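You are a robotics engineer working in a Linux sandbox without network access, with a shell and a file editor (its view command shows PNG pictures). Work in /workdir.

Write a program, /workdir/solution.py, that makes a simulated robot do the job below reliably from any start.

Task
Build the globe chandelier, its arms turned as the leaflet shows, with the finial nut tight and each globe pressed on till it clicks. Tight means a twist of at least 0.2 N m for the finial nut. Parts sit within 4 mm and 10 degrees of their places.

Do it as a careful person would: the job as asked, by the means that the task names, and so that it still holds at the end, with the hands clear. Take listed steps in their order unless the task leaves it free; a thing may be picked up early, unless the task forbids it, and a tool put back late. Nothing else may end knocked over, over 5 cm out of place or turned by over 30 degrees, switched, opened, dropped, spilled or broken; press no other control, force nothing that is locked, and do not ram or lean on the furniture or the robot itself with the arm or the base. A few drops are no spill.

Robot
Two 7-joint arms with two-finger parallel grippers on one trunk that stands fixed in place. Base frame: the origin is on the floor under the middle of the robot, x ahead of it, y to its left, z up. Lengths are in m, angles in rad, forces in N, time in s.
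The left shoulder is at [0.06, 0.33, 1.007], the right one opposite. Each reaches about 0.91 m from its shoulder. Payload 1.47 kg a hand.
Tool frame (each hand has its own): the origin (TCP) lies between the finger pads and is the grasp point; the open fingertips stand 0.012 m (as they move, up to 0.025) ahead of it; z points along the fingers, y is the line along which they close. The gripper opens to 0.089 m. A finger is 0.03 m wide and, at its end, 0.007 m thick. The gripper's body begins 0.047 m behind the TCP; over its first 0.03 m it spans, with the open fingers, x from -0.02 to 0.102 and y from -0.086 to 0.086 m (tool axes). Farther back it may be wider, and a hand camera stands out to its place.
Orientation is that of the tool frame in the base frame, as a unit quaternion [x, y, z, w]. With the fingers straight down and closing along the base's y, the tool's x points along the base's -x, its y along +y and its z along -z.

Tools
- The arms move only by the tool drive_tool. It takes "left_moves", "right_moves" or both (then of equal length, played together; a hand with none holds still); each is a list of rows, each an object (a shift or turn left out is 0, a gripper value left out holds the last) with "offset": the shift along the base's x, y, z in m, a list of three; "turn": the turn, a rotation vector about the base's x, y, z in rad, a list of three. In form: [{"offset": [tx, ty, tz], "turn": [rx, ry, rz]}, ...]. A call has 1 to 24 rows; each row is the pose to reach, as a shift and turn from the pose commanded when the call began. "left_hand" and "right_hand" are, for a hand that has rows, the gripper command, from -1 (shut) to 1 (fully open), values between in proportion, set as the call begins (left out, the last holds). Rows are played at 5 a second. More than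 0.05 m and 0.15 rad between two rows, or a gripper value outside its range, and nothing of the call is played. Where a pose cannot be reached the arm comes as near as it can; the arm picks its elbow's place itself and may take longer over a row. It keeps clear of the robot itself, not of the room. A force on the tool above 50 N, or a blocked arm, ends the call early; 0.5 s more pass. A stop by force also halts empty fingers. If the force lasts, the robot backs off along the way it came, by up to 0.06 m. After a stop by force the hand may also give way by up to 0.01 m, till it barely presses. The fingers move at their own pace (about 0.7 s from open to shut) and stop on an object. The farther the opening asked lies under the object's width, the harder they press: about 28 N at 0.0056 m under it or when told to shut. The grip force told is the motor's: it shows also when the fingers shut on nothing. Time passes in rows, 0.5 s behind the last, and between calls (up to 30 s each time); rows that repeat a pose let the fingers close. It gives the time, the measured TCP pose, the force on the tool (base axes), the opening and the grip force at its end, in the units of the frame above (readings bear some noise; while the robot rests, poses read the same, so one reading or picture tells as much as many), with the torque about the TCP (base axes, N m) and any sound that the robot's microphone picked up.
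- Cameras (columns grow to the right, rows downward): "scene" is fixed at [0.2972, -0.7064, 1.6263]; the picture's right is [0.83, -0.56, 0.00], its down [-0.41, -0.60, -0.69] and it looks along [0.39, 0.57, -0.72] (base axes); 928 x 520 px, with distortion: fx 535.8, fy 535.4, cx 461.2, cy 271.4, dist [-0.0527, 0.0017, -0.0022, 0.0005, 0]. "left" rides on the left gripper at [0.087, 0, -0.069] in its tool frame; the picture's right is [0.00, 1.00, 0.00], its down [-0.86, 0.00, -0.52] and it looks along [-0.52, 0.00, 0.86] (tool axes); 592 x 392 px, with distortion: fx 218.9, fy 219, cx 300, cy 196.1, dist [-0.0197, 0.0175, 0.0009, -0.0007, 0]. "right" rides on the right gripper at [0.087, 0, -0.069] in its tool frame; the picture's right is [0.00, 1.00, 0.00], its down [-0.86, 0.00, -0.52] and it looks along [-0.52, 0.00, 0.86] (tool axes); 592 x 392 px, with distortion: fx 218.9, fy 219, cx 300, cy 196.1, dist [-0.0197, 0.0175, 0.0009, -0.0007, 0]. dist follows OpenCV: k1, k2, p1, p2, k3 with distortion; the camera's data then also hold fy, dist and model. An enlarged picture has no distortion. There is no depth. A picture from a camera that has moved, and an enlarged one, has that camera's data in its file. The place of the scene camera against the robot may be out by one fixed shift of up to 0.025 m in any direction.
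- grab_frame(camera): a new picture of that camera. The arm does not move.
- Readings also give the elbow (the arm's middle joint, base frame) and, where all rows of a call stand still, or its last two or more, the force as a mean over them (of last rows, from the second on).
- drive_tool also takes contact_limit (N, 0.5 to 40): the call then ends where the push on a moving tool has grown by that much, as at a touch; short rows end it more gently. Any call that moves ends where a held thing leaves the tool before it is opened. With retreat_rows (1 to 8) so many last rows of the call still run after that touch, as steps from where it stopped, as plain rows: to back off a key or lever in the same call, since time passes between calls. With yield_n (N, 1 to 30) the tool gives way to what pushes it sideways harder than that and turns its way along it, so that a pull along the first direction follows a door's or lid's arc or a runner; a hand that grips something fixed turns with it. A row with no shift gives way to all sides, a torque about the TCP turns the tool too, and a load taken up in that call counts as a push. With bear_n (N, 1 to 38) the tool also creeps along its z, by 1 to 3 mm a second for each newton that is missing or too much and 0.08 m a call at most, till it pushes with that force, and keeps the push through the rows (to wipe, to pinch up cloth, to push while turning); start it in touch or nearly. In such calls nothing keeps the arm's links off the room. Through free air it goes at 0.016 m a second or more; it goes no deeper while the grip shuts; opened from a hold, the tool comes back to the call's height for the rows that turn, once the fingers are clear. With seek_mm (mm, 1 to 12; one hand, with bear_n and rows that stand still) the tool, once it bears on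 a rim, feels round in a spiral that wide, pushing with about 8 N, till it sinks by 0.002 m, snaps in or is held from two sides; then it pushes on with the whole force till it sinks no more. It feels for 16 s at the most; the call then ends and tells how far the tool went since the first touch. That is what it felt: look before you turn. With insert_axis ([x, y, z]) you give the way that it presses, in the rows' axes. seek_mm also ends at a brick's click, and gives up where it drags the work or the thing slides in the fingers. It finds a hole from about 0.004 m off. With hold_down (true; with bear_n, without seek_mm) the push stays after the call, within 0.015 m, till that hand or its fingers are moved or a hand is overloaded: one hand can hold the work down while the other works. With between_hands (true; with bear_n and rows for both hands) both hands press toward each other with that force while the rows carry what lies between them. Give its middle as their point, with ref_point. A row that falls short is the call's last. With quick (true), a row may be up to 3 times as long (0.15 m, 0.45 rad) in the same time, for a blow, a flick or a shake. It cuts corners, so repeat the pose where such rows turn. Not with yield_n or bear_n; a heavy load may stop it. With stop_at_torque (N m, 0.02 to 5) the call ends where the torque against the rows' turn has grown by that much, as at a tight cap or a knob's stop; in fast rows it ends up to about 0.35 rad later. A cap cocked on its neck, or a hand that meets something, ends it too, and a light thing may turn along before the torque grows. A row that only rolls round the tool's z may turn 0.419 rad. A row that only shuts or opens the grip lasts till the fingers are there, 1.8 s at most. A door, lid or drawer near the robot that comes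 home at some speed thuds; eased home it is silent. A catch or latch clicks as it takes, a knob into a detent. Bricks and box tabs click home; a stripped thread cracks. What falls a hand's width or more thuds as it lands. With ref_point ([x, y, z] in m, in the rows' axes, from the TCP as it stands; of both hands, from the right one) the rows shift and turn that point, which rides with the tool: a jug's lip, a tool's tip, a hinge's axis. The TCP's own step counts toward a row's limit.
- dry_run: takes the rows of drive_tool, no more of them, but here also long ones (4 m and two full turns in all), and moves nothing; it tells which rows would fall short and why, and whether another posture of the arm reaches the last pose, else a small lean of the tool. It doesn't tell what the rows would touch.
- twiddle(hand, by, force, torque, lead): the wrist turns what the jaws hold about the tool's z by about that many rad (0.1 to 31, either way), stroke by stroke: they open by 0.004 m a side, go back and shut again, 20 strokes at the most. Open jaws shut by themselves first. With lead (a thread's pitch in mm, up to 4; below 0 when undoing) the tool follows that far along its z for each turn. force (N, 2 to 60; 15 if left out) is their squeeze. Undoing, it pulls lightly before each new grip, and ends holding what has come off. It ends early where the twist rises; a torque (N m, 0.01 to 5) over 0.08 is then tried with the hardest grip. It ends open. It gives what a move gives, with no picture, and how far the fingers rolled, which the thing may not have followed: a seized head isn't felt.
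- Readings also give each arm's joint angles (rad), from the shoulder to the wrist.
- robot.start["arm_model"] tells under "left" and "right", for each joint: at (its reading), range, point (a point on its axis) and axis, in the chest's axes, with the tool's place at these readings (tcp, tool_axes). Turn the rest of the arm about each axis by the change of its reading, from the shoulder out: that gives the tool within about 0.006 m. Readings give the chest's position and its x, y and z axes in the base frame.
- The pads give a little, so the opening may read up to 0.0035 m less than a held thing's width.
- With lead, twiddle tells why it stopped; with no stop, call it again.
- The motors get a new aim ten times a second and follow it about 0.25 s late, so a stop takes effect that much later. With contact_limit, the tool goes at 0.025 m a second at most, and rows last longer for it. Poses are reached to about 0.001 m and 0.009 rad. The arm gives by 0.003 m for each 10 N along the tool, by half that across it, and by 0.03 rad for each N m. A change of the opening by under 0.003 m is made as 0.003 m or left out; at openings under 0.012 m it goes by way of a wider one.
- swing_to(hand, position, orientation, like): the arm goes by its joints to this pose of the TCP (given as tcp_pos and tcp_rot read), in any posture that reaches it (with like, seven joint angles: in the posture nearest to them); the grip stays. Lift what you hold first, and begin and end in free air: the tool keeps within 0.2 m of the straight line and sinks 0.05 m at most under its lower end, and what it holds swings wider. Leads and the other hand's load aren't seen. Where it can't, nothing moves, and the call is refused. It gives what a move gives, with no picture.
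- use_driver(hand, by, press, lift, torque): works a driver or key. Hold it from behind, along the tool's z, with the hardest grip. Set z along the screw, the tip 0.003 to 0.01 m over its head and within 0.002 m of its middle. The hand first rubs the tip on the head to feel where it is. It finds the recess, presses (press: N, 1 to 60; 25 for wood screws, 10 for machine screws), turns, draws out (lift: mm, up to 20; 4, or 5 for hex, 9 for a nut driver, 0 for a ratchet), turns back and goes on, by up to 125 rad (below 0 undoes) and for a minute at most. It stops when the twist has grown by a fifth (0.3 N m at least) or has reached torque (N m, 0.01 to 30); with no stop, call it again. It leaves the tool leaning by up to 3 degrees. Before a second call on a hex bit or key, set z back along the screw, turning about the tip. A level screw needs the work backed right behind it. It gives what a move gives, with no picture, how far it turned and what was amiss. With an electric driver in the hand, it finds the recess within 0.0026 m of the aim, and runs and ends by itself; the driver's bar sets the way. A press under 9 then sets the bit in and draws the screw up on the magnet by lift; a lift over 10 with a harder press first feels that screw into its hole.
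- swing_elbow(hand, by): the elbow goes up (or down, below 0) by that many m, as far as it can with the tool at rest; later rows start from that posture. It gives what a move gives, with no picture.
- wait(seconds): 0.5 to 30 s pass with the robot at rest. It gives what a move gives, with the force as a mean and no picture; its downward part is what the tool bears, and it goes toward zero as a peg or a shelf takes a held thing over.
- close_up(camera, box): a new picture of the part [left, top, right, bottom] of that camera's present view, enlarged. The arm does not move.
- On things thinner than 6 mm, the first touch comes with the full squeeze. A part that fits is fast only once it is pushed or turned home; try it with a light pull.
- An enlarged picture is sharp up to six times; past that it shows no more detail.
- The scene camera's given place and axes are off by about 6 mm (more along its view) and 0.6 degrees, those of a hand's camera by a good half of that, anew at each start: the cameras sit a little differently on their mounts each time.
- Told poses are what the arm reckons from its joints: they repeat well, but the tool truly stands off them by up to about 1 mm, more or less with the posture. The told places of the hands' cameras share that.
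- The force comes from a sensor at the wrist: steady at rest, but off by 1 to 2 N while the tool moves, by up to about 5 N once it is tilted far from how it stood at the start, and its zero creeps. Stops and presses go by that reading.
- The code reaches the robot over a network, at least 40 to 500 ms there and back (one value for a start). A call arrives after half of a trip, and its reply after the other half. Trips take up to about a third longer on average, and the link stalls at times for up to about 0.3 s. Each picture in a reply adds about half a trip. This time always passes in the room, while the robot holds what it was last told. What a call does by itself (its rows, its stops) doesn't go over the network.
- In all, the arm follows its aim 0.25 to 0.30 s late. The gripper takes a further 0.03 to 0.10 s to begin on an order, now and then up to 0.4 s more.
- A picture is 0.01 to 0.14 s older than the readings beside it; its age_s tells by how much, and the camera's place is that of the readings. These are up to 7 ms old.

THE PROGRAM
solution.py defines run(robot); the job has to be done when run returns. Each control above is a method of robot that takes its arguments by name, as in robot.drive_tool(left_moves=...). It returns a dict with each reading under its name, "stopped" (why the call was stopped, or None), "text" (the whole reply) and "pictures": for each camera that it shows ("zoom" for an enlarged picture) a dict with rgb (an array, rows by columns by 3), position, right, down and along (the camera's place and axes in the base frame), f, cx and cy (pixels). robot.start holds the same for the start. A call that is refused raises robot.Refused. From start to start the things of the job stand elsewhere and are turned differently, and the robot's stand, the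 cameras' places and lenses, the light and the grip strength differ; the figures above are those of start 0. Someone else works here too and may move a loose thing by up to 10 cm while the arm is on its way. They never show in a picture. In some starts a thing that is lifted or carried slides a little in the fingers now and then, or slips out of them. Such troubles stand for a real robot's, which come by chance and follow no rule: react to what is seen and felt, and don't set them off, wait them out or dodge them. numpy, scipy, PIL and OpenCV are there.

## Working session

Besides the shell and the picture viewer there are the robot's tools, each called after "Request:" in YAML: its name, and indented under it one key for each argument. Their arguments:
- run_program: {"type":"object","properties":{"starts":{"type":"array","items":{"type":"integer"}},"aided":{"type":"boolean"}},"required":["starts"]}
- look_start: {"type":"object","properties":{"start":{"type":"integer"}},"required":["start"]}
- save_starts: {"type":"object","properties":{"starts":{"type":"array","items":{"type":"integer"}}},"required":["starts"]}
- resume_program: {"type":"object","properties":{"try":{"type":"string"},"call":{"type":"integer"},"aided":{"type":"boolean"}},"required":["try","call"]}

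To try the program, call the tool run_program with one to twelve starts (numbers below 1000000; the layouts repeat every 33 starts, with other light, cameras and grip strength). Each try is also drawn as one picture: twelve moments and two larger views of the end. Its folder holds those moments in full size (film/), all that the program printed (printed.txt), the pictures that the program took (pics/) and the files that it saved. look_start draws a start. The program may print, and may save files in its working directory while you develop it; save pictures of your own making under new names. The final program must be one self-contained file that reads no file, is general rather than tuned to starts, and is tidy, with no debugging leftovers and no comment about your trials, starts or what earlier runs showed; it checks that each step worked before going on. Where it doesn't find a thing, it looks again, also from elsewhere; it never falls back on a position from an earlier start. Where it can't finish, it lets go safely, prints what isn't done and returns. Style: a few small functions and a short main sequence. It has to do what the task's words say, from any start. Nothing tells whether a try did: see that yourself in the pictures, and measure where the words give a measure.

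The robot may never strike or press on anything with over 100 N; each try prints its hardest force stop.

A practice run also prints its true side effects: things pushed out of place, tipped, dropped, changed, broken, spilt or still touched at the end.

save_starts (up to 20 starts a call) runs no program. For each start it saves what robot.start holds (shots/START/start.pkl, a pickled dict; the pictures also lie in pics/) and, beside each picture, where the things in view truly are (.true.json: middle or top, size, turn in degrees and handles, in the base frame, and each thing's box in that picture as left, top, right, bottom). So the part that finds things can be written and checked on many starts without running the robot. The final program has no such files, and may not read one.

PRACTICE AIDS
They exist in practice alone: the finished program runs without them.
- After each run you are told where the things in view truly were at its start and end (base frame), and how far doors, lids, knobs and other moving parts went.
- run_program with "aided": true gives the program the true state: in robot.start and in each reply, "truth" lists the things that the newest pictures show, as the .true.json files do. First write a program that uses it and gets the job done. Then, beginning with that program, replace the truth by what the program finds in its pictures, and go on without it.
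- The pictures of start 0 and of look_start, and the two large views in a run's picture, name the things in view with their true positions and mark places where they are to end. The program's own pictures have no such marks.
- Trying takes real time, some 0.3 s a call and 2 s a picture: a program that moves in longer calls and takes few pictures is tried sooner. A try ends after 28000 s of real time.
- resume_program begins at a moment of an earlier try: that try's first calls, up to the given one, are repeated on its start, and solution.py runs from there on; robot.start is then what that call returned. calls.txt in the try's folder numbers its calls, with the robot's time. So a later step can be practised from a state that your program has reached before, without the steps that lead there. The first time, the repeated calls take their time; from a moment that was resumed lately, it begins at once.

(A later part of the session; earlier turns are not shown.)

```bash
cd /workdir; cat src/c_hand.py src/d_steps.py
```

```text
# ---------------------------------------------------------------- the hands

CAMERA = pose((0.087, 0, -0.069), (0, -31 * DEG, 0)) @ pose(rotation=90 * DEG * UP)     # in the tool frame
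TRAVEL = 1.015                                  # height at which a hand and its load clear the chandelier
POSTURE = [-0.3, 0.3, 0.3, 1.9, 0.0, 1.4]       # joint angles from which an arm reaches all of the table


def tool_pose(position, yaw, lean=0.0):
    """Fingers down with the camera behind them, as seen along `yaw`; a lean points them ahead."""
    return pose(position, yaw * UP) @ pose(rotation=(0, np.pi - lean, 0))


def attitude(tool):
    """A tool's lean from upright (as a rotation vector) and its yaw."""
    lean = np.cross(-UP, tool[:3, 2])
    lean *= np.arctan2(norm(lean), -tool[2, 2]) / (norm(lean) + 1e-12)
    return lean, bearing(-turn(-lean) @ tool[:3, 0])


def backed(tool, distance):
    return tool @ pose((0, 0, -distance))


def clearance(tool, points):
    """How far the gripper's body and the wrist stay from the points as they come down to a pose."""
    x, y, z = moved(points, inv(tool)).T
    return min(np.max([low - x, x - 0.105, np.abs(y) - 0.086, z - end], axis=0).min()
               for low, end in ((-0.02, -0.047), (-0.075, -0.105)))


class Hand:
    def __init__(self, robot, side):
        self.robot, self.side, self.sign = robot, side, 1 if side == "left" else -1
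        self.shoulder = np.array([0.06, 0.33 * self.sign, 1.007])
        self.lens = robot.start["pictures"][side]
        self.fix = np.zeros(6)
        self.load, self.hold = None, None       # the part in the fingers and its pose in the tool frame
        self.source = None                      # the tool pose at which that part was taken
        self.clicked = False                    # whether a click was heard since this was last cleared
        self.note(robot.start)

    def note(self, reply):
        position, rotation, self.force, self.gap, self.joints = (
            np.array(reply[f"{self.side}_{key}"])
            for key in ("tcp_pos", "tcp_rot", "contact_force", "finger_gap", "joint angles"))
        self.place = self.aim = pose(position, Rotation.from_quat(rotation).as_rotvec())
        self.clicked |= "snap" in reply["text"]
        return reply["stopped"]

    def call(self, control, **arguments):
        try:
            return getattr(self.robot, control)(**arguments)
        except self.robot.Refused as refusal:
            raise Trouble(f"the {self.side} hand's order was refused: {refusal}") from None

    def order(self, control, **arguments):
        """Call a control that moves the hand.  Returns why it stopped early, if it did."""
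        return self.note(self.call(control, **arguments))

    def drive(self, rows, **options):
        return self.order("drive_tool", **{f"{self.side}_moves": rows}, **options)

    def grip(self, opening):
        self.drive([{"offset": [0, 0, 0]}], **{f"{self.side}_hand": min(opening / 0.089, 1) * 2 - 1})

    def release(self, opening=0.089):
        self.grip(opening)
        self.load = None

    def holds(self):
        return self.load is not None and abs(self.gap - 2 * self.load.radius) < 0.004

    def nudge(self, height):
        """Raise the commanded pose by this much; against a firm thing that changes the push."""
        count = int(abs(height) / 0.01) + 1
        return self.drive([{"offset": [0, 0, height * (k + 1) / count]} for k in range(count)])

    def move(self, goal, step=0.035, spin=None, **options):
        """Go straight to a tool pose, turning the short way or by `spin`.  Returns why it stopped early."""
        start, (lean, yaw), (end_lean, end_yaw) = self.aim[:3, 3], attitude(self.aim), attitude(goal)
        spin = wrap(end_yaw - yaw) if spin is None else spin
        way = goal[:3, 3] - start
        count = int(max(norm(way) / step, (abs(spin) + norm(end_lean - lean)) / 0.14)) + 1
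        path = [(start + s * way, turn(lean + s * (end_lean - lean)) @ tool_pose(UP, yaw + s * spin)[:3, :3])
                for s in np.linspace(0, 1, count + 1)]
        for k in range(0, count, 22):
            origin, axes = path[k]
            rows = [{"offset": list(point - origin), "turn": list(Rotation.from_matrix(turned @ axes.T).as_rotvec())}
                    for point, turned in path[k + 1:k + 23]]
            stopped = self.drive(rows, **options)
            if stopped:
                return stopped
        if self.is_at(goal):        # rows count from the commanded pose, round which the readings scatter
            self.aim = 0.7 * goal + 0.3 * self.place
        return None

    def is_at(self, goal):
        return norm(self.place[:3, 3] - goal[:3, 3]) < 0.004 and norm(self.place[:3, :3] - goal[:3, :3]) < 0.05

    def go(self, goal, **options):
        stopped = self.move(goal, **options)
        if stopped:
            raise Trouble(f"a move {stopped}")

    def distance(self, point):
        """Level distance from the shoulder."""
        return norm((point - self.shoulder)[..., :2], axis=-1)

    def twist(self, tool):
        """Roughly the wrist joint's angle at this pose, from its end stop."""
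        return self.sign * (attitude(tool)[1] - bearing(tool[:3, 3] - self.shoulder))

    def aloft(self, tool, height=TRAVEL):
        """The pose above this one at travelling height, drawn in as far as the arm's reach needs."""
        high = raised(tool, max(height - tool[2, 3], 0))
        wrist = backed(high, 0.247)[:3, 3]
        excess = self.distance(wrist) - 0.076 - np.sqrt(0.635 ** 2 - (wrist - self.shoulder)[2] ** 2)
        return pose(-max(excess, 0) * heading(bearing(wrist - self.shoulder))) @ high

    def travel(self, goal, height=TRAVEL):
        """Go up, across and down to a pose, turning the way that keeps the wrist off its stop."""
        if self.place[2, 3] < height - 0.005:
            self.go(self.aloft(self.place, height))
        over, joint = self.aloft(goal, height), self.joints[6] + np.pi
        now = joint + wrap(self.twist(self.place) - joint)
        then = (self.twist(goal) + 10 * DEG) % (2 * np.pi) - 10 * DEG
        short = wrap(attitude(goal)[1] - attitude(self.place)[1])
        if not self.is_at(over):
            self.go(over, spin=short + 2 * np.pi * round((self.sign * (then - now) - short) / (2 * np.pi)))
        if not self.is_at(over):
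            self.swing(over)
        if not self.is_at(goal):
            self.go(goal)

    def swing(self, goal):
        self.order("swing_to", hand=self.side, position=list(goal[:3, 3]),
                   orientation=list(Rotation.from_matrix(goal[:3, :3]).as_quat()),
                   like=POSTURE + [wrap(self.twist(goal) - np.pi)])

    def park(self):
        """Get out of the other hand's way and set the elbow right, which drifts as the arm works."""
        rest = tool_pose((0.46, 0.36 * self.sign, 1.03), 45 * DEG * self.sign)
        self.travel(rest)
        if abs(self.joints[0]) > 0.3:
            self.swing(rest)

    def view(self, picture, blind):
        fingers = [moved(piece, self.place) for piece in finger_shape(self.gap)]
        return View(picture, self.fix, fingers + blind)

    def overview(self, blind):
        return self.view(self.call("grab_frame", camera=self.side)["pictures"][self.side], blind)

    def close_ups(self, part, place, margin):
        """Enlarged pictures of a part's marks, as far as they lie in the camera's field."""
        lens, views, held = self.lens, [], []
        if self.load not in (None, part):
            held = [moved(piece, self.place @ self.hold) for piece in self.load.shape]
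        for x, z, radius in part.marks:
            point = moved((x, 0, z), inv(self.place @ CAMERA) @ place)
            depth = max(point[2], 0.01)
            middle = point[:2] / depth * lens["f"] + (lens["cx"], lens["cy"])
            half = (radius + margin) * norm(point) / depth ** 2 * lens["f"] * np.array([1.4, 1])
            box = np.clip([middle - half, middle + half], 0, lens["rgb"].shape[1::-1]).astype(int)
            if point[2] > 0.03 and np.all(box[1] - box[0] > 0.8 * half):
                reply = self.call("close_up", camera=self.side, box=box.ravel().tolist())
                views.append(self.view(reply["pictures"]["zoom"], held))
        return views

    def measure(self, part, place, span, spread):
        """The part's pose near `place`; see `search` and `refine` for the span and the spread."""
        place, match = fit(self.close_ups(part, place, max(span[:3])), part.shape, place, span, spread)
        if match < MATCH:
            raise Trouble(f"the {part.name} is not where it should be")
        return place


# ---------------------------------------------------------------- the chandelier

SPOT = pose((0.57, -0.05, TABLE), 100 * DEG * UP)     # where both hands reach it; x along the long arm


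class Chandelier:
    """The stem's pose and the parts that are on it, each with its pose on the stem."""

    def __init__(self):
        self.place, self.parts = None, []
        self.clicked = set()        # numbers of the globes that have clicked home

    def globes(self):
        return [self.place @ seat for part, seat in self.parts if part is GLOBE]

    def model(self, whole=False):
        """The stem with all that is on it, or only with the hubs, sleeves and nut."""
        stacked = STACK[:len(self.parts)]
        top = max([0.06] + [seat[2, 3] + part.height for part, seat in stacked])
        added = [moved(piece, seat) for part, seat in (self.parts if whole else stacked)
                 for piece in (hub_shape() if part.reach and not whole else part.shape)]
        return replace(STEM, shape=stem_shape(top * 1000) + added, play=(0, 12 * DEG))

    def pieces(self):
        return [] if self.place is None else [moved(piece, self.place) for piece in self.model(whole=True).shape]

    def undone(self):
        missing = [f"putting on the {part.name}" for part, _ in (STACK + GLOBES)[len(self.parts):]]
        return missing + [f"pressing on globe {k + 1}" for k in range(len(GLOBES)) if k not in self.clicked]

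    def stands_at(self, place):
        self.place = pose((*place[:2, 3], TABLE), bearing(place[:3, 0]) * UP)

    def sight(self, hand, part, seat):
        """Measure where a part's seat is, as this hand sees it from here."""
        if part is GLOBE:
            socket = raised(self.place @ seat, -SOCKET.height)
            return raised(hand.measure(SOCKET, socket, (0.015, 0.015), (0.01, 0.01, 0.001)), SOCKET.height)
        stem = hand.measure(self.model(), self.place, (0.008, 0.008), (0.003, 0.003, 0.0007, 0, 0, 1.5 * DEG))
        self.stands_at(stem)
        return stem @ seat


# ---------------------------------------------------------------- finding and picking up

def lookouts(hand, part):
    """Tool poses from which to look over the table, the most promising first."""
    stands = [(0.6, 0.33, 20), (0.6, 0.04, 0), (0.6, 0.5, 45), (0.62, 0.33, 110), (0.55, 0.3, 180)]
    return [tool_pose((x, y * hand.sign, 1.03), yaw * DEG * hand.sign) for x, y, yaw in stands[part is STEM:]]


def locate(hand, part, guess, slack):
    """Measure a loose part that stands within `slack` of a guess."""
    height, yaw = part.play
    span, spread = (slack, slack, height, 0, 0, yaw), (slack, slack, height + 0.0015, 0, 0, 3 * yaw)
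    return hand.measure(part, guess, span, spread)


def find(hand, part, chandelier):
    """Look for a loose part.  Returns its pose and a map of the room round it."""
    hand.release()
    for lookout in lookouts(hand, part):
        hand.travel(lookout)
        view = hand.overview(chandelier.pieces())
        guesses = spot(view, part)
        if part is GLOBE:       # first those that the finished arms would overhang
            guesses.sort(key=lambda guess: norm((guess - chandelier.place)[:2, 3]))
        for guess in guesses:
            with suppress(Trouble):
                place = locate(hand, part, guess, 0.018)
                return place, room_plan(view, part, place)
    raise Trouble(f"the {part.name} is nowhere to be seen")


def grip_pose(part, place, lean=0.0):
    """The tool pose that holds a part; the camera lies on the side of the part's -x."""
    x, z = part.grip
    return backed(place @ tool_pose((x, 0, z - 0.012 + 0.011 * abs(np.sin(lean))), 0, lean), 0.012)


def turned_for_room(part, place, yaws, room, chandelier):
    """The pose of a round part, turned to the first of the yaws that leaves the gripper most room."""
    faces = part.opening / 2 + np.array([0.004, 0.014])
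    fingers = block((-0.015, 0, 0.015), (*-faces, *faces), (0,))
    obstacles = np.vstack(chandelier.pieces())

    def freedom(option):
        return (np.minimum(room_at(room, moved(fingers, option)), 0.02).mean()
                + min(clearance(grip_pose(part, option), obstacles), 0.01))

    return max((pose(place[:3, 3], yaw * UP) for yaw in yaws), key=freedom)


def way_out(part, place, chandelier):
    """The level shift that takes a part out from under the chandelier."""
    above = KDTree(np.vstack(chandelier.pieces())[:, :2])
    away = heading(bearing((place - chandelier.place)[:3, 3]))
    points = moved(np.vstack(part.shape), place)
    for distance in np.arange(0, 0.06, 0.005):
        if above.query((points + distance * away)[:, :2])[0].min() > 0.012:
            return distance * away
    return np.zeros(3)


def take(hand, part, place, chandelier, lean=0.0):
    """Come down on a part, shut the fingers on it and lift it clear."""
    hand.release(part.opening)
    hand.travel(pose(0.02 * place[:3, 0]) @ backed(grip_pose(part, place, lean), 0.08))
    place = locate(hand, part, place, 0.008)
    grasp = grip_pose(part, place, lean)
    hand.grip(2 * part.radius + 0.011)      # narrow, to get past whatever lies beside it
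    hand.go(backed(grasp, 0.05))
    if not hand.move(grasp, contact_limit=5):
        hand.grip(0)
        hand.load, hand.hold = part, inv(hand.place) @ place
        hand.source = pose(way_out(part, place, chandelier) * bool(part.reach)) @ hand.place
    for height in (0.006, 0.08):
        if hand.holds():
            hand.move(raised(hand.source, height), step=0.015)
    if not hand.holds():
        hand.release(part.opening)
        hand.go(backed(grasp, 0.08))
        raise Trouble(f"the {part.name} is not in the fingers")


def set_down(hand, tool, height=TRAVEL):
    """Carry the held part at this height to a tool pose at which it stands on the table, and let go."""
    hand.travel(raised(tool, 0.03), height)
    hand.move(raised(tool, -0.003), step=0.003, contact_limit=3)
    hand.release(hand.load.opening)
    hand.go(backed(hand.place, 0.08))


def fetch(hand, part, place, room, chandelier):
    """Bring a part that lies too far out for an upright grip to a free place nearer by."""
    if part.reach:      # an arm is fetched by its hub, where it hangs level
        part = replace(part, grip=(0, 0.0275), radius=0.016, opening=0.055)
        place = place @ pose(rotation=np.pi * UP)
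    else:
        yaws = bearing(hand.shoulder - place[:3, 3]) + np.array([0, -20, 20, -40, 40]) * DEG
        place = turned_for_room(part, place, yaws, room, chandelier)
    spine = np.outer(np.linspace(-1, 1, 15) * part.reach, place[:3, 0])
    clear = np.minimum(room_at(room, PLAN[..., None, :] + spine).min(-1), 0.055)
    cramped = np.maximum(0.33 - norm(PLAN - chandelier.place[:3, 3], axis=-1), 0) * bool(part.reach)
    cost = norm(PLAN - place[:3, 3], axis=-1) - 20 * clear + 3 * cramped + 10 * (hand.distance(PLAN) > 0.67)
    take(hand, part, place, chandelier, -30 * DEG)
    way = PLAN.reshape(-1, 3)[cost.argmin()] - place[:3, 3]
    set_down(hand, pose(way) @ hand.source, hand.place[2, 3])


def ways_to_grip(part, place, room, chandelier):
    """Poses that the part may be taken to have for a grip, as it looks the same in each; the best first."""
    if part.reach:
        ends = (place, place @ pose(rotation=np.pi * UP))
        return [end for end in ends if clearance(grip_pose(part, end), np.vstack(chandelier.pieces())) > 0]
    yaws = (90, 60, 30) if part is GLOBE else (-90, -75, -60, -45, -30, 90, 75, 60, 45, 30)
    return [turned_for_room(part, place, np.array(yaws) * DEG, room, chandelier)]


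def pick_up(hand, part, chandelier):
    """Find a part and take it upright, fetching it nearer first if need be."""
    for _ in range(3):
        place, room = find(hand, part, chandelier)
        for option in ways_to_grip(part, place, room, chandelier):
            if hand.distance(grip_pose(part, option)[:3, 3]) < 0.7:
                return take(hand, part, option, chandelier)
        fetch(hand, part, place, room, chandelier)
    raise Trouble(f"the {part.name} is out of reach")


# ---------------------------------------------------------------- the stem

def drag(hand, goal, unloaded):
    """Slide what the hand grips over the table while bearing 9 N of its weight."""
    lift = 0.0
    while unloaded - hand.force[2] < 9 and lift < 0.015:
        hand.nudge(0.0015)
        lift += 0.0015
    hand.move(raised(goal, hand.place[2, 3] - goal[2, 3]), step=0.008)
    hand.nudge(-lift)


def bring_stem(hand, chandelier):
    """Slide the stem, which is too heavy to lift, to where both hands reach all of it."""
    stem, _ = find(hand, STEM, chandelier)
    stem = pose(stem[:3, 3], (wrap(bearing(stem[:3, 0]) - 85 * DEG, 60 * DEG) + 85 * DEG) * UP)
    by_flats = tool_pose(0.11 * UP, -90 * DEG, 50 * DEG)
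    hand.release(STEM.opening)
    hand.travel(backed(stem @ by_flats, 0.1))
    grasp = locate(hand, replace(STEM, play=(0, 5 * DEG)), stem, 0.008) @ by_flats
    hand.go(backed(grasp, 0.06))
    unloaded = hand.force[2]
    if not hand.move(grasp, contact_limit=6):
        hand.grip(0)
    if abs(hand.gap - 0.0145) < 0.003:
        drag(hand, SPOT @ by_flats, unloaded)
    hand.release(STEM.opening)
    hand.go(backed(hand.place, 0.08))
    stem = locate(hand, chandelier.model(), SPOT, 0.018)
    if norm((stem - SPOT)[:2, 3]) > 0.018:
        raise Trouble("the stem has not come all the way")
    chandelier.stands_at(stem)


def all_round(hand, stem):
    """Four tool poses above the stem that differ by a roll of the wrist alone."""
    outward = bearing(stem[:3, 3] - hand.shoulder)
    position = stem[:3, 3] + (TRAVEL - TABLE) * UP - 0.04 * heading(outward)
    return [tool_pose(position, outward + twist * DEG * hand.sign) for twist in (45, 135, 225, 315)]


def survey(hand, chandelier):
    """Find the chandelier anew, as it may have been moved."""
    hand.release()
    for lookout in all_round(hand, chandelier.place) + lookouts(hand, STEM):
        hand.travel(raised(lookout, 0.015))
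        guesses = [pose(guess[:3, 3] - chandelier.place[:3, 3]) for guess in spot(hand.overview([]), STEM)]
        for shift in [pose()] + guesses:
            with suppress(Trouble):
                return chandelier.stands_at(locate(hand, chandelier.model(True), shift @ chandelier.place, 0.025))
    raise Trouble("the stem is nowhere to be seen")


def calibrate(hand, chandelier):
    """Find how the camera sits on the hand by rolling the wrist above the bare stem."""
    stem, views = chandelier.place, []
    hand.release()
    for lookout in all_round(hand, stem):
        hand.travel(lookout)
        views += hand.close_ups(STEM, stem, 0.008)
    spread = [0.005, 0.005, 0, 0.003, 0.003, 0.1] + [0.003] * 3 + [0.007] * 3
    x, _ = refine(views, STEM.shape[:1], stem, np.zeros(12), spread, (10, 6, 3, 2))
    x, matches = refine(views, STEM.shape, stem, x, spread, (8, 5, 3, 2, 1.5, 1.5))
    if np.percentile(matches, 30) < MATCH:
        raise Trouble("the stem is not where it stood")
    hand.fix = hand.fix + x[6:]
    chandelier.stands_at(stem @ pose(x[:3], x[3:6]))
    hand.park()


# ---------------------------------------------------------------- mounting the parts

def check_hold(hand):
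    """Measure how the part sits in the fingers, where it may have slid and, if it is an arm, sagged."""
    part, swivel = hand.load, 0 if hand.load is GLOBE else DEG
    span = (0.005, 0, 0.006, 0, 2 * DEG) if part.reach else (0.005, 0.002, 0.006)
    spread = (0.003, 0.0007, 0.003, 0.5 * swivel, 3 * swivel, 0.5 * DEG if part.reach else 0)
    pivot, best, best_match = pose((part.grip[0], 0, 0.006)), None, MATCH
    views = hand.close_ups(part, hand.place @ hand.hold, 0.012)
    for sag in (0, 3, -3, 6, 9) if part.reach else (0,):
        guess = hand.place @ hand.hold @ pivot @ pose(rotation=(0, sag * DEG, 0)) @ inv(pivot)
        place, match = fit(views, part.shape, guess, span, spread)
        if match > best_match:
            best, best_match = place, match
    if best is None or not hand.holds():
        raise Trouble(f"the {part.name} does not sit right in the fingers")
    hand.hold = inv(hand.place) @ best


def look_past_load(hand, hover):
    """Carry the part near its hovering pose, to where it doesn't hide what lies under that."""
    tool = hover @ inv(hand.hold)
    yaw = attitude(tool)[1]
    sides = (0.045, -0.045) if hand.load.reach else (0,)
    spots = [hover[:3, 3] + 0.03 * heading(yaw) + side * heading(yaw + np.pi / 2) for side in sides]
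    hand.travel(tool_pose((*min(spots, key=hand.distance)[:2], tool[2, 3] + 0.012), yaw))


def ease(hand, hover, push):
    """Set the held part level again, as it may have sagged, and give way to a sideways push on it."""
    with suppress(Trouble):
        check_hold(hand)
    foot = (hand.aim @ hand.hold)[:3, 3] + np.clip(push * 0.0005, -0.001, 0.001) * (1, 1, 0)
    hand.move(pose(foot - hover[:3, 3]) @ hover @ inv(hand.hold))


def lower(hand, hover, depth):
    """Lower the held part from its hovering pose onto its peg, easing it where it catches."""
    part, sunk, stalls = hand.load, 0.0, 0
    hand.go(hover @ inv(hand.hold))
    unloaded = hand.force
    while sunk < depth - 0.002 and stalls < (4 if sunk < depth - 0.008 else 1) and hand.holds():
        if stalls:
            ease(hand, hover, hand.force - unloaded)
        before = (hover - hand.place @ hand.hold)[2, 3]
        hand.move(raised(hand.aim, before - depth), step=0.004, contact_limit=6)
        sunk = (hover - hand.place @ hand.hold)[2, 3]
        stalls = stalls + 1 if sunk < before + 0.0015 else 0
    # A part that resists a light pull is on its peg, and a harder pull would lift the chandelier.
    if sunk < part.entry and not hand.move(raised(hand.aim, sunk), step=0.002, contact_limit=5):
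        raise Trouble(f"the {part.name} did not go on")


def start_thread(hand):
    """Turn the nut back and then on under a light push, and try with a light pull whether it has caught."""
    middle = (hand.place @ hand.hold - hand.place)[:3, 3]
    angles = np.append(np.arange(0.3, 1, 0.3), np.arange(0.6, -3.1, -0.3))
    hand.drive([{"turn": [0, 0, angle]} for angle in angles], ref_point=list(middle), bear_n=3)
    height = hand.place[2, 3]
    hand.nudge(0.006)
    if hand.place[2, 3] - height > 0.002 or not hand.holds():
        raise Trouble("the finial nut has not caught its thread")
    hand.nudge(-0.004)


def tighten(hand):
    """Screw the nut down till the twist rises to 0.35 N m."""
    axis = hand.place[:2, 3]
    for _ in range(6):
        stopped = hand.order("twiddle", hand=hand.side, by=31, force=15, torque=0.35, lead=1.25)
        if stopped and "torque" in stopped:
            return
        if hand.gap < 2 * NUT.radius - 0.004:
            break
        hand.go(tool_pose((*axis, hand.place[2, 3]), attitude(hand.place)[1]))
    raise Trouble("the finial nut does not get tight")


def put_on(hand, chandelier, part, seat):
    """Bring the held part down on its seat and let go."""
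    rise = 0.022 if part is GLOBE else 0.195 - seat[2, 3]       # 5 mm above the peg or the stem's tip
    hand.clicked = False
    look_past_load(hand, raised(chandelier.place @ seat, rise))
    hover = raised(chandelier.sight(hand, part, seat), rise)
    check_hold(hand)
    lower(hand, hover, min(rise + 0.002, part.stroke))
    if part is NUT:
        start_thread(hand)
        tighten(hand)
    hand.release(part.opening)


def seen_on_seat(hand, chandelier, part, seat):
    """Look, from two sides if need be, whether the part is on its seat; if so, note that."""
    place, yaw = chandelier.place @ seat, 4 * DEG if part.reach else 0
    slack = 0.014 if part is GLOBE else 0.002
    span, spread = (slack, 0 if yaw else slack, 0.006, 0, 0, yaw), (slack, slack, 0.005, 0, 0, yaw)
    for roll in (0, 40 * DEG):
        with suppress(Trouble):
            hand.travel(hand.aloft(raised(grip_pose(part, place), 0.07) @ pose(rotation=-roll * hand.sign * UP)))
            found = hand.measure(part, place, span, spread)
            if abs(found[2, 3] - place[2, 3]) < (0.008 if part is GLOBE else 0.0035):
                chandelier.parts.append((part, inv(chandelier.place) @ raised(found, place[2, 3] - found[2, 3])))
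                return True
    return False


def mount(hand, chandelier, part, seat):
    """Put a part on the chandelier; one that is lost on the way is looked for again."""
    if part is GLOBE and abs(wrap(hand.twist(grip_pose(part, chandelier.place @ seat)))) < 25 * DEG:
        seat = seat @ pose(rotation=45 * DEG * hand.sign * UP)      # keeps the wrist off its stop
    if not hand.holds():
        pick_up(hand, part, chandelier)
    try:
        put_on(hand, chandelier, part, seat)
    except Trouble:
        if hand.holds() or part is NUT or norm((hand.place - chandelier.place @ seat)[:2, 3]) > 0.15:
            raise
        hand.release(part.opening)      # it left the fingers, maybe onto its peg
    if not seen_on_seat(hand, chandelier, part, seat):
        raise Trouble(f"the {part.name} is not on its seat")
    if part is GLOBE and hand.clicked:
        chandelier.clicked.add(len(chandelier.globes()) - 1)
    hand.park()


# ---------------------------------------------------------------- pressing the globes on

def touch_globe(hand, globe):
    """Rest the shut fingertips on top of a globe."""
    on_top = tool_pose((GLOBE.height + 0.025) * UP, 0)
    hand.release(0)
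    hand.travel(raised(globe @ on_top, 0.02))
    tool = hand.measure(GLOBE, globe, (0.016, 0.016, 0.006), (0.014, 0.014, 0.005)) @ on_top
    hand.go(raised(tool, 0.01))
    if not hand.move(raised(tool, -0.008), step=0.002, contact_limit=3):
        raise Trouble("there is no globe under the fingers")


def press_globe(hand, chandelier, number):
    """Push on the globe under the fingertips till it clicks, then ease off to a light push."""
    rest, height, pushed = hand.force[2], hand.place[2, 3], 0.0
    hand.clicked = number in chandelier.clicked
    for _ in range(25):
        if hand.clicked or hand.force[2] - rest > 38 or height - hand.place[2, 3] > 0.006:
            break
        stopped = hand.nudge(-0.002)
        pushed = 0.0 if stopped else pushed + 0.002
    hand.nudge(pushed - 0.006)
    if not hand.clicked:
        raise Trouble(f"globe {number + 1} does not click")
    chandelier.clicked.add(number)


def press_pair(right, chandelier, left):
    """Press on the long arm's globes; each hand holds its end down, or the chandelier would tip."""
    try:
        for hand, globe in zip((left, right), chandelier.globes()):
            touch_globe(hand, globe)
        left.nudge(-0.004)
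        press_globe(right, chandelier, 1)
        press_globe(left, chandelier, 0)
    finally:
        for hand in (left, right):
            hand.nudge(0.02)
        left.park()


def press_single(hand, chandelier, number):
    if number not in chandelier.clicked:
        touch_globe(hand, chandelier.globes()[number])
        press_globe(hand, chandelier, number)
        hand.nudge(0.015)


# ---------------------------------------------------------------- the job

def stand_clear(hand, keep_load=False):
    """Put back what the hand holds, unless it is to keep it, and park it."""
    if hand.holds() and not keep_load:
        set_down(hand, hand.source)
    elif hand.load and not hand.holds():
        hand.release(hand.load.opening)
    hand.park()


def persist(step, hand, chandelier, *arguments):
    """Try a step several times; after every second failure, put the part back and look at things afresh."""
    for attempt in range(7):
        try:
            return step(hand, chandelier, *arguments)
        except Trouble as trouble:
            print(f"Trying again: {trouble}.")
            with suppress(Trouble):
                stand_clear(hand, keep_load=attempt % 2 == 0)
                if attempt % 2 and chandelier.place is not None:
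                    survey(hand, chandelier)
    return step(hand, chandelier, *arguments)


def run(robot):
    left, right, chandelier = Hand(robot, "left"), Hand(robot, "right"), Chandelier()
    try:
        for hand in (right, left):
            hand.park()
        persist(bring_stem, left, chandelier)
        for hand in (left, right):
            persist(calibrate, hand, chandelier)
        for part, seat in STACK + GLOBES:
            persist(mount, left if part.reach else right, chandelier, part, seat)
        persist(press_pair, right, chandelier, left)
        for number in range(2, len(GLOBES)):
            persist(press_single, right, chandelier, number)
        print("The chandelier is built.")
    except Trouble as trouble:
        print(f"Stopped: {trouble}. Not done: {', '.join(chandelier.undone())}.")
    for hand in (left, right):
        with suppress(Trouble):
            stand_clear(hand)
```

```bash
cd /workdir; cat dev/lg.sh; cat dev/wrap.py; cat dev/e10.py; ls runs/021_start66 runs/021_start84; cat runs/021_start66/printed.txt | head -30
```

```text
#!/bin/bash
# lg.sh run from to [width]
d=$(ls -d /workdir/runs/$1* | tail -1)
awk -v a=$2 -v b=$3 '$1>=a && $1<=b' $d/log.txt | sed -e 's/stopped in row \([0-9]*\) ([a-z]* hand): /r\1 /; s/the force on the tool changed by as much as was asked.*/touch/; s/out of reach, approached as far as the arm can/OOR/; s/, /,/g; s/  */ /g' | cut -c1-${4:-230}


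# ---- development wrapper
import builtins, pickle, time as _time, sys as _sys, traceback as _tb
np.set_printoptions(precision=4, suppress=True, linewidth=250)
_log = open('log.txt', 'w'); _fits = open('fits.pkl', 'wb'); _st = {'n': 0, 't': 0, 'truth': []}
def _L(*a): builtins.print('%d %.0fs' % (_st['n'], _st['t']), *a, file=_log, flush=True)
def print(*a):
    _L('PRINT', *a); builtins.print('%d %.0fs' % (_st['n'], _st['t']), *[('%.4f' % x if isinstance(x, float) else str(x)[:90]) for x in a])
def _txt(p):
    r = Rotation.from_matrix(p[:3, :3]); y = bearing(p[:3, 0]); l = np.degrees(Rotation.from_matrix(turn(-y * UP) @ p[:3, :3]).as_rotvec())
    return '(%.4f %.4f %.4f y%.1f r%.1f p%.1f)' % (*p[:3, 3], y / DEG, l[0], l[1])
class _Proxy:
    def __init__(s, r): s._r = r; s.start = r.start; s.Refused = r.Refused
    def __getattr__(s, name):
        f = getattr(s._r, name)
        def call(**k):
            _st['n'] += 1
            try: r = f(**k)
            except s.Refused as e: _L('REFUSED', name, e); raise
            _st['t'] = r.get('time_s', _st['t'])
            if r.get('pictures'):
                _st['truth'] = r.get('truth', [])
                for p in r['pictures'].values(): p['id'] = _st['n']
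            else:
                h = k.get('hand') or ('left' if 'left_moves' in k else 'right'); c = _sys._getframe(1); cs = []
                while c and c.f_code.co_name not in ('persist', 'run'):
                    if c.f_code.co_name not in ('call', 'order', 'drive', 'move', 'go', 'nudge'): cs.append(c.f_code.co_name)
                    c = c.f_back
                T = pose(r[h + '_tcp_pos'], Rotation.from_quat(r[h + '_tcp_rot']).as_rotvec()); l, y = attitude(T)
                ex = {a: b for a, b in r.items() if not a.startswith(('left_', 'right_', 'chest', 'text', 'truth', 'pictures', 'time_s', 'stopped', 'arm_model')) and 'joints allow' not in a}
                _L(' ', h[0], '<'.join(cs[:2]), T[:3, 3], 'y%.0f l%.1f' % (y / DEG, norm(l) / DEG), 'F', r[h + '_contact_force'], 'T', r[h + '_ft_torque'], 'g', r[h + '_finger_gap'], 'q %.1f %.1f %.1f' % tuple(np.array(r[h + '_joint angles'])[[0, 1, 6]]),
                   ('STOP ' + r['stopped'][:130]) if r['stopped'] else '', str(ex)[:260] if ex else '')
            return r
        return call
_fit, _refine, _spot, _run = fit, refine, spot, run
def _dump(kind, views, *a):
    pickle.dump((kind, [({k: v for k, v in w.picture.items() if k != 'rgb'}, w.fix, cv2.imencode('.png', w.hidden)[1]) for w in views], *a), _fits); _fits.flush()
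def fit(views, shape, place, span, spread):
    out = _fit(views, shape, place, span, spread); p, q = out; c = _sys._getframe(1); part = c.f_locals['part']
    while c.f_code.co_name in ('measure', 'locate'): c = c.f_back
    who = c.f_code.co_name; key = {'long arm': 'long', 'medium arm': 'medium', 'short arm': 'short', 'finial nut': 'nut'}.get(part.name, part.name)
    _dump('fit', views, (part.name, who), [p.astype('f') for p in shape], place, span, spread, out)
    ts = [t for t in _st['truth'] if key in t['name']]; tr = ''
    if ts:
        t = min(ts, key=lambda t: norm(np.array(t['centre']) - p[:3, 3])); tr = 'truth %s z%.3f y%.0f t%s' % (t['centre'][:2], t['foot_top_z'][0], t['yaw'], t['tilt'])
    _L('FIT', who, part.name, [v.picture['id'] for v in views], _txt(p), 'q%.2f' % q, 'FAIL' if q < MATCH else '', 'd', ((inv(place) @ p)[:3, 3] * 1000).round(1), tr); return out
def refine(views, shape, place, x, spread, widths=(5, 3, 2, 1.5, 1.5)):
    out = _refine(views, shape, place, x, spread, widths)
    if len(spread) == 12:
        _dump('cal', views, ('stem', 'cal'), [p.astype('f') for p in shape], place, x, spread, out)
        _L('CAL', [v.picture['id'] for v in views][:1], (out[0] * np.tile(np.repeat([1000, 1 / DEG], 3), 2)).round(2), np.round(out[1], 2))
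    return out
def spot(view, part):
    out = _spot(view, part); _dump('spot', [view], (part.name, 'spot'), out); _L('SPOT', part.name, ['%.3f %.3f %.0f' % (*p[:2, 3], bearing(p[:3, 0]) / DEG) for p in out]); return out
def run(robot):
    try: _run(_Proxy(robot))
    except Exception: _L(_tb.format_exc()); raise


# ---- experiment: the first slide of the stem falls 2.5 cm short
_drag, _once = drag, []
def drag(hand, goal, unloaded):
    _drag(hand, goal if _once else pose((0.022, 0.008, 0)) @ goal, unloaded); _once.append(1)
runs/021_start66:
calls.txt
film
film.png
fits.pkl
log.txt
pics
printed.txt
solution.py

runs/021_start84:
calls.txt
film
film.png
fits.pkl
log.txt
pics
printed.txt
solution.py
27 45s Trying again: the stem has not come all the way.
302 878s Trying again: the finial nut does not get tight.
325 918s Trying again: the finial nut is not in the fingers.
351 967s Trying again: the finial nut is not in the fingers.
373 1008s Trying again: the finial nut is not in the fingers.
396 1050s Trying again: the finial nut is not where it should be.
416 1090s Trying again: the finial nut is not in the fingers.
444 1139s Trying again: the finial nut is not in the fingers.
465 1177s Stopped: the finial nut is not in the fingers. Not done: putting on the finial nut, puttin
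```

```bash
cd /workdir; dev/lg.sh 021_start66 255 310 260
```

```text
255 416s r grip<take [ 0.7521 -0.459 0.7742] y170 l30.2 F [-1.2,-0.4,0.4] T [0.05,-0.1,0.05] g 0.0269 q -0.1 0.8 -0.3 
256 417s r take<fetch [ 0.752 -0.4592 0.7794] y170 l30.1 F [-1.2,-0.9,-1.1] T [0.12,-0.16,0.1] g 0.0269 q -0.1 0.8 -0.3 
257 419s r take<fetch [ 0.7524 -0.4592 0.8544] y170 l30.1 F [-1.1,-0.6,-1.0] T [0.09,-0.15,0.06] g 0.0269 q 0.0 0.6 -0.3 
258 420s r travel<set_down [ 0.7119 -0.4535 0.8548] y170 l30.2 F [-0.7,-0.5,-0.4] T [0.08,-0.07,0.06] g 0.0269 q 0.0 0.5 -0.3 
259 421s r travel<set_down [ 0.712 -0.4547 0.8046] y170 l30.2 F [-1.1,-0.3,-0.1] T [0.05,-0.09,0.04] g 0.0269 q -0.0 0.6 -0.3 
260 424s r set_down<fetch [ 0.7111 -0.4539 0.7741] y170 l30.2 F [-0.8,-0.7,0.7] T [0.07,-0.11,0.06] g 0.0269 q -0.1 0.7 -0.3 STOP r12 touch
261 426s r grip<release [ 0.7111 -0.4539 0.7741] y170 l30.2 F [-0.9,-0.5,0.4] T [0.07,-0.08,0.06] g 0.0499 q -0.1 0.7 -0.3 
262 427s r set_down<fetch [ 0.6708 -0.4469 0.8426] y170 l30.2 F [-0.7,-0.5,-0.3] T [0.07,-0.1,0.06] g 0.0499 q -0.0 0.4 -0.3 
263 429s r grip<release [ 0.671 -0.4474 0.843 ] y170 l30.2 F [-1.0,-0.4,0.3] T [0.06,-0.11,0.06] g 0.089 q -0.0 0.4 -0.3 
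264 431s r travel<find [ 0.6704 -0.4477 1.0149] y170 l30.1 F [-1.2,-0.5,0.4] T [0.07,-0.12,0.06] g 0.089 q 0.1 0.2 -0.1 
265 436s r travel<find [ 0.6113 -0.3478 1.0276] y-46 l4.7 F [-0.5,-1.2,0.3] T [0.18,-0.06,0.01] g 0.089 q 0.1 0.2 -2.4 
266 438s r travel<find [ 0.6008 -0.3299 1.0305] y-20 l0.2 F [-0.8,-1.1,0.2] T [0.17,-0.13,0.01] g 0.089 q 0.0 0.2 -2.8 
267 438s SPOT finial nut ['0.716 -0.452 0']
268 438s FIT find finial nut [268] (0.7182 -0.4555 0.7403 y-0.0 r-0.0 p0.0) q1.00 d [ 2.2 -3.5 0.3] truth [0.717,-0.455] z0.740 y-103 t0
269 440s r grip<release [ 0.6009 -0.33 1.0302] y-20 l0.2 F [-0.6,-1.0,0.1] T [0.15,-0.1,0.0] g 0.0499 q 0.0 0.2 -2.8 
270 443s r travel<take [ 0.7015 -0.4722 1.0152] y-90 l0.1 F [-0.1,-1.1,0.2] T [0.18,-0.02,-0.01] g 0.0499 q -0.1 0.8 -1.9 
271 445s r travel<take [ 0.7182 -0.475 0.8497] y-90 l0.2 F [-0.4,-1.4,-0.1] T [0.22,-0.07,0.0] g 0.0499 q -0.1 0.9 -1.9 
272 445s FIT take finial nut [272] (0.7181 -0.4538 0.7412 y-90.0 r0.0 p0.0) q1.00 d [-1.7 -0.1 0.9] truth [0.717,-0.455] z0.740 y-103 t0
273 448s r grip<take [ 0.7183 -0.475 0.849 ] y-90 l0.2 F [-0.4,-1.5,-0.1] T [0.23,-0.07,0.0] g 0.0381 q -0.1 0.9 -1.9 
274 450s r take<pick_up [ 0.7182 -0.4534 0.8203] y-90 l0.2 F [-0.6,-0.8,0.4] T [0.13,-0.09,0.01] g 0.0381 q -0.0 0.9 -1.9 
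275 452s r take<pick_up [ 0.7179 -0.4539 0.77 ] y-90 l0.2 F [-0.5,-0.9,0.3] T [0.13,-0.07,0.0] g 0.0381 q -0.0 0.9 -1.9 
276 454s r grip<take [ 0.7179 -0.4538 0.7702] y-90 l0.2 F [-0.5,-1.0,0.3] T [0.14,-0.07,0.0] g 0.0269 q -0.0 0.9 -1.9 
277 455s r take<pick_up [ 0.7181 -0.4536 0.7767] y-90 l0.2 F [-0.1,-0.7,-0.7] T [0.11,-0.01,0.0] g 0.0269 q -0.0 0.9 -1.9 
278 457s r take<pick_up [ 0.7176 -0.4544 0.8512] y-90 l0.3 F [-0.8,-1.0,-0.7] T [0.16,-0.12,0.01] g 0.0269 q -0.0 0.8 -1.9 
279 459s r travel<look_past_load [ 0.7045 -0.4519 1.0125] y-90 l0.5 F [-0.4,-0.7,-1.6] T [0.1,-0.06,0.0] g 0.0269 q -0.1 0.8 -1.8 
280 462s r travel<look_past_load [ 0.5696 -0.0818 1.015 ] y-80 l0.2 F [-0.4,-1.2,-0.5] T [0.16,-0.08,-0.01] g 0.0269 q 0.5 0.3 -1.3 
281 463s r travel<look_past_load [ 0.5693 -0.0814 0.9771] y-79 l0.1 F [-0.4,-0.4,-0.6] T [0.07,-0.05,0.01] g 0.0269 q 0.5 0.3 -1.3 
283 463s FIT sight stem [282,283] (0.5643 -0.0500 0.7410 y100.5 r0.0 p-0.0) q0.83 d [ 1.5 -0.7 1. ] truth [0.564,-0.051] z0.740 y-79 t0
284 463s FIT check_hold finial nut [284] (0.5697 -0.0810 0.9482 y-79.4 r0.1 p0.2) q0.96 d [-0.2 0.2 0.1] truth [0.569,-0.082] z0.947 y-93 t0
285 467s r lower<put_on [ 0.5648 -0.051 0.9656] y-79 l0.1 F [-0.4,-1.3,-0.7] T [0.2,-0.05,0.01] g 0.0269 q 0.6 0.4 -1.3 
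286 468s r lower<put_on [ 0.5634 -0.0501 0.9576] y-79 l0.1 F [-2.5,-0.7,-2.6] T [0.16,-0.05,0.01] g 0.0269 q 0.6 0.4 -1.3 STOP r3 touch
287 469s r lower<put_on [ 0.5658 -0.0509 0.9602] y-79 l0.5 F [-0.4,-0.4,3.0] T [0.12,-0.07,0.0] g 0.0269 q 0.6 0.4 -1.3 
288 473s r start_thread<put_on [ 0.5641 -0.0517 0.957 ] y108 l0.4 F [-7.0,-6.2,2.6] T [0.06,-0.06,0.02] g 0.0269 q 0.8 0.4 1.6 
289 474s r start_thread<put_on [ 0.5641 -0.0517 0.957 ] y108 l0.5 F [-3.3,-4.4,-6.2] T [0.15,-0.23,0.02] g 0.0269 q 0.8 0.4 1.6 
290 475s r start_thread<put_on [ 0.5641 -0.0517 0.957 ] y108 l0.6 F [-4.7,-5.1,-1.8] T [0.09,-0.11,0.03] g 0.0269 q 0.8 0.4 1.6 
291 536s r tighten<put_on [ 0.5638 -0.0509 0.9538] y29 l0.1 F [-0.6,-0.6,-0.1] T [0.1,-0.09,-0.01] g 0.0406 q 0.7 0.4 3.1 {'fingers rolled': 17.104,'strokes': 6}
292 537s r tighten<put_on [ 0.5638 -0.0509 0.9538] y29 l0.1 F [-0.7,-0.6,0.0] T [0.1,-0.11,-0.01] g 0.0406 q 0.7 0.4 3.1 
293 617s r tighten<put_on [ 0.5636 -0.0509 0.9504] y49 l0.6 F [-0.7,-0.6,-0.2] T [0.08,-0.1,0.0] g 0.0403 q 0.6 0.4 2.8 {'fingers rolled': 18.5,'strokes': 8}
294 618s r tighten<put_on [ 0.5651 -0.051 0.9503] y49 l0.4 F [-0.8,-0.9,0.0] T [0.13,-0.11,0.0] g 0.0403 q 0.6 0.4 2.8 
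295 688s r tighten<put_on [ 0.564 -0.0509 0.9505] y18 l0.7 F [-0.7,-0.8,0.3] T [0.12,-0.11,0.0] g 0.0413 q 1.2 0.5 3.1 {'fingers rolled': 12.566,'strokes': 7}
296 689s r tighten<put_on [ 0.5639 -0.051 0.9503] y18 l0.3 F [-0.6,-0.8,0.3] T [0.12,-0.1,0.01] g 0.0413 q 1.2 0.5 3.1 
297 725s r tighten<put_on [ 0.5636 -0.051 0.9507] y-166 l0.4 F [-0.6,-0.8,0.4] T [0.11,-0.09,0.01] g 0.0413 q 0.7 0.4 0.2 STOP it turns too hard,or the strokes slip,at about 0.33 N m {'fingers rolled': 3.019,'strokes': 4}
298 726s r tighten<put_on [ 0.5644 -0.0514 0.9506] y-166 l0.4 F [-0.5,-0.8,0.4] T [0.12,-0.07,0.0] g 0.0413 q 0.7 0.4 0.2 
299 787s r tighten<put_on [ 0.5639 -0.0512 0.9498] y178 l0.7 F [-0.5,-1.0,0.3] T [0.15,-0.08,0.0] g 0.0406 q 0.5 0.4 0.5 {'fingers rolled': 9.739,'strokes': 7}
300 788s r tighten<put_on [ 0.5639 -0.0511 0.95 ] y178 l0.4 F [-0.4,-1.2,0.3] T [0.17,-0.06,0.0] g 0.0406 q 0.5 0.4 0.6 
301 877s r tighten<put_on [ 0.5638 -0.0512 0.9492] y-92 l0.3 F [-0.7,-1.0,0.4] T [0.14,-0.1,0.0] g 0.0406 q 0.2 0.4 -1.0 {'fingers rolled': 14.87,'strokes': 10}
302 878s r tighten<put_on [ 0.5638 -0.0512 0.9493] y-92 l0.3 F [-0.6,-0.9,0.4] T [0.13,-0.1,0.0] g 0.0406 q 0.2 0.4 -1.0 
302 878s PRINT Trying again: the finial nut does not get tight.
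303 879s r grip<release [ 0.5643 -0.0517 0.9494] y-92 l0.1 F [-0.7,-0.6,0.2] T [0.08,-0.1,0.01] g 0.0496 q 0.2 0.4 -0.9 
304 880s r travel<park [ 0.5642 -0.0511 1.0144] y-92 l0.2 F [-0.6,-0.9,0.0] T [0.14,-0.09,0.0] g 0.0496 q 0.2 0.4 -1.0 
305 884s r travel<park [ 0.4608 -0.3595 1.0297] y-46 l0.2 F [-0.6,-1.1,0.2] T [0.16,-0.08,0.0] g 0.0496 q -0.1 -0.3 -2.4 
306 886s r grip<release [ 0.4595 -0.3601 1.0303] y-45 l0.2 F [-0.4,-0.8,0.3] T [0.12,-0.07,0.0] g 0.089 q -0.1 -0.3 -2.4 
307 889s r travel<find [ 0.6001 -0.3306 1.0304] y-20 l0.5 F [-1.0,-1.0,0.6] T [0.16,-0.14,0.0] g 0.089 q -0.0 0.2 -2.8 
308 889s SPOT finial nut []
309 892s r travel<find [ 0.5997 -0.0399 1.0305] y0 l0.2 F [-0.8,-1.1,0.0] T [0.17,-0.11,0.01] g 0.089 q 0.3 0.5 -2.6 
310 892s SPOT finial nut ['0.750 0.014 0']
```

```bash
cd /workdir; grep -n -i twiddle runs/021_start66/calls.txt | cut -c1-400; echo; grep -h "tighten.*fingers rolled" runs/01[4-9]*/log.txt runs/02*/log.txt | grep STOP | sed -e 's/.*STOP//' -e "s/{.*//" | sort | uniq -c; echo; for d in runs/01[7-9]* runs/021*; do echo -n "$(basename $d) "; grep "tighten.*fingers rolled" $d/log.txt | sed -e 's/.*put_on \[ *[-0-9.]* *[-0-9.]* *\([0-9.]*\) *\].*T \(\[[^]]*\]\).*fingers rolled.: \([0-9.]*\), .strokes.: \([0-9]*\).*/\1 \3\/\4 |/' | tr '\n' ' '; echo; done
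```

```text
291:291 536.1 s twiddle
293:293 617.2 s twiddle
295:295 687.8 s twiddle
297:297 725.0 s twiddle
299:299 787.2 s twiddle
301:301 876.7 s twiddle

      1  it turns too hard, or the strokes slip, at about 0.33 N m 
      1  the grip shut on nothing 
      5  the jaws are shut, and hold nothing 
     45  the twist at the wrist rose to the torque asked for 

017_start12 0.9543 17.104/6 | 0.9534 15.359/6 | 0.9538 1.85/4 | 
017_start15 0.9539 17.104/6 | 0.9506 15.359/6 | 0.9504 6.336/8 | 
017_start16 
017_start17 0.9562 17.104/6 | 0.9537 15.359/6 | 0.9539 1.902/4 | 
017_start18 0.952 17.104/6 | 0.9496 15.359/6 | 0.9491 1.885/4 | 
017_start19 0.9529 17.104/6 | 0.95 15.359/6 | 0.9504 3.665/5 | 
017_start3 0.9525 17.104/6 | 0.9495 17.174/8 | 
017_start34 0.9536 17.104/6 | 0.9504 18.5/7 | 0.9503 9.966/7 | 
017_start39 0.954 16.755/6 | 0.9504 15.708/6 | 0.9502 2.566/4 | 
017_start47 0.9531 17.104/6 | 0.9496 15.359/6 | 0.949 5.62/8 | 
018_start16 0.9542 17.104/6 | 0.9519 15.359/6 | 0.9523 1.902/3 | 
018_start35 0.9511 17.104/6 | 0.9481 15.359/6 | 0.9476 8.849/7 | 
018_start36 0.9524 16.93/6 | 0.9501 15.533/6 | 0.9502 2.758/3 | 
018_start37 0.9519 17.104/6 | 0.9485 15.359/6 | 0.9482 11.048/8 | 
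018_start38 0.9544 16.755/6 | 0.9521 15.708/6 | 0.9525 1.484/4 | 
018_start40 0.9538 16.93/6 | 0.9509 15.533/6 | 0.9501 1.902/3 | 
018_start41 0.9554 17.104/6 | 0.9521 15.359/6 | 0.9529 1.868/4 | 
018_start47 0.9524 16.93/6 | 0.9497 15.533/6 | 0.9487 5.707/8 | 
019_start33 0.9534 16.93/6 | 0.9514 15.533/6 | 0.9521 1.868/4 | 
019_start42 0.954 16.93/6 | 0.9518 15.533/6 | 0.9509 1.885/3 | 
019_start43 0.953 17.104/6 | 0.9514 15.533/6 | 0.9515 3.229/4 | 
019_start44 0.9544 17.104/6 | 0.9517 15.359/6 | 0.9522 3.176/5 | 
019_start45 0.9546 17.104/6 | 0.9524 15.359/6 | 0.9529 1.868/4 | 
019_start46 0.9528 17.279/7 | 0.9499 15.359/6 | 0.9502 2.758/3 | 
019_start48 0.952 17.104/6 | 0.949 15.359/6 | 0.949 7.889/8 | 
019_start49 0.952 17.104/6 | 0.9499 15.359/6 | 0.9496 1.885/3 | 
019_start50 0.9537 16.93/6 | 0.9509 15.533/6 | 0.951 1.885/4 | 
019_start51 0.9538 17.104/6 | 0.9511 15.359/6 | 0.9517 1.868/4 | 
019_start52 0.9524 17.104/6 | 0.9502 15.359/6 | 0.9492 7.348/8 | 0.9498 1.972/5 | 
019_start67 0.9519 17.104/6 | 0.9474 18.134/9 | 0.9473 2.985/4 | 
021_start66 0.9538 17.104/6 | 0.9504 18.5/8 | 0.9505 12.566/7 | 0.9507 3.019/4 | 0.9498 9.739/7 | 0.9492 14.87/10 | 
021_start76 0.9537 17.104/6 | 0.9509 15.359/6 | 0.9509 5.236/7 | 
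021_start78 0.9536 17.104/6 | 0.9506 15.359/6 | 0.95 6.056/7 | 0.9502 0.017/2 | 
021_start79 0.9513 17.104/6 | 0.9476 15.359/6 | 0.9476 1.885/4 | 
021_start80 0.954 17.279/7 | 0.9525 15.533/6 | 0.9528 1.641/3 | 
021_start84 
```

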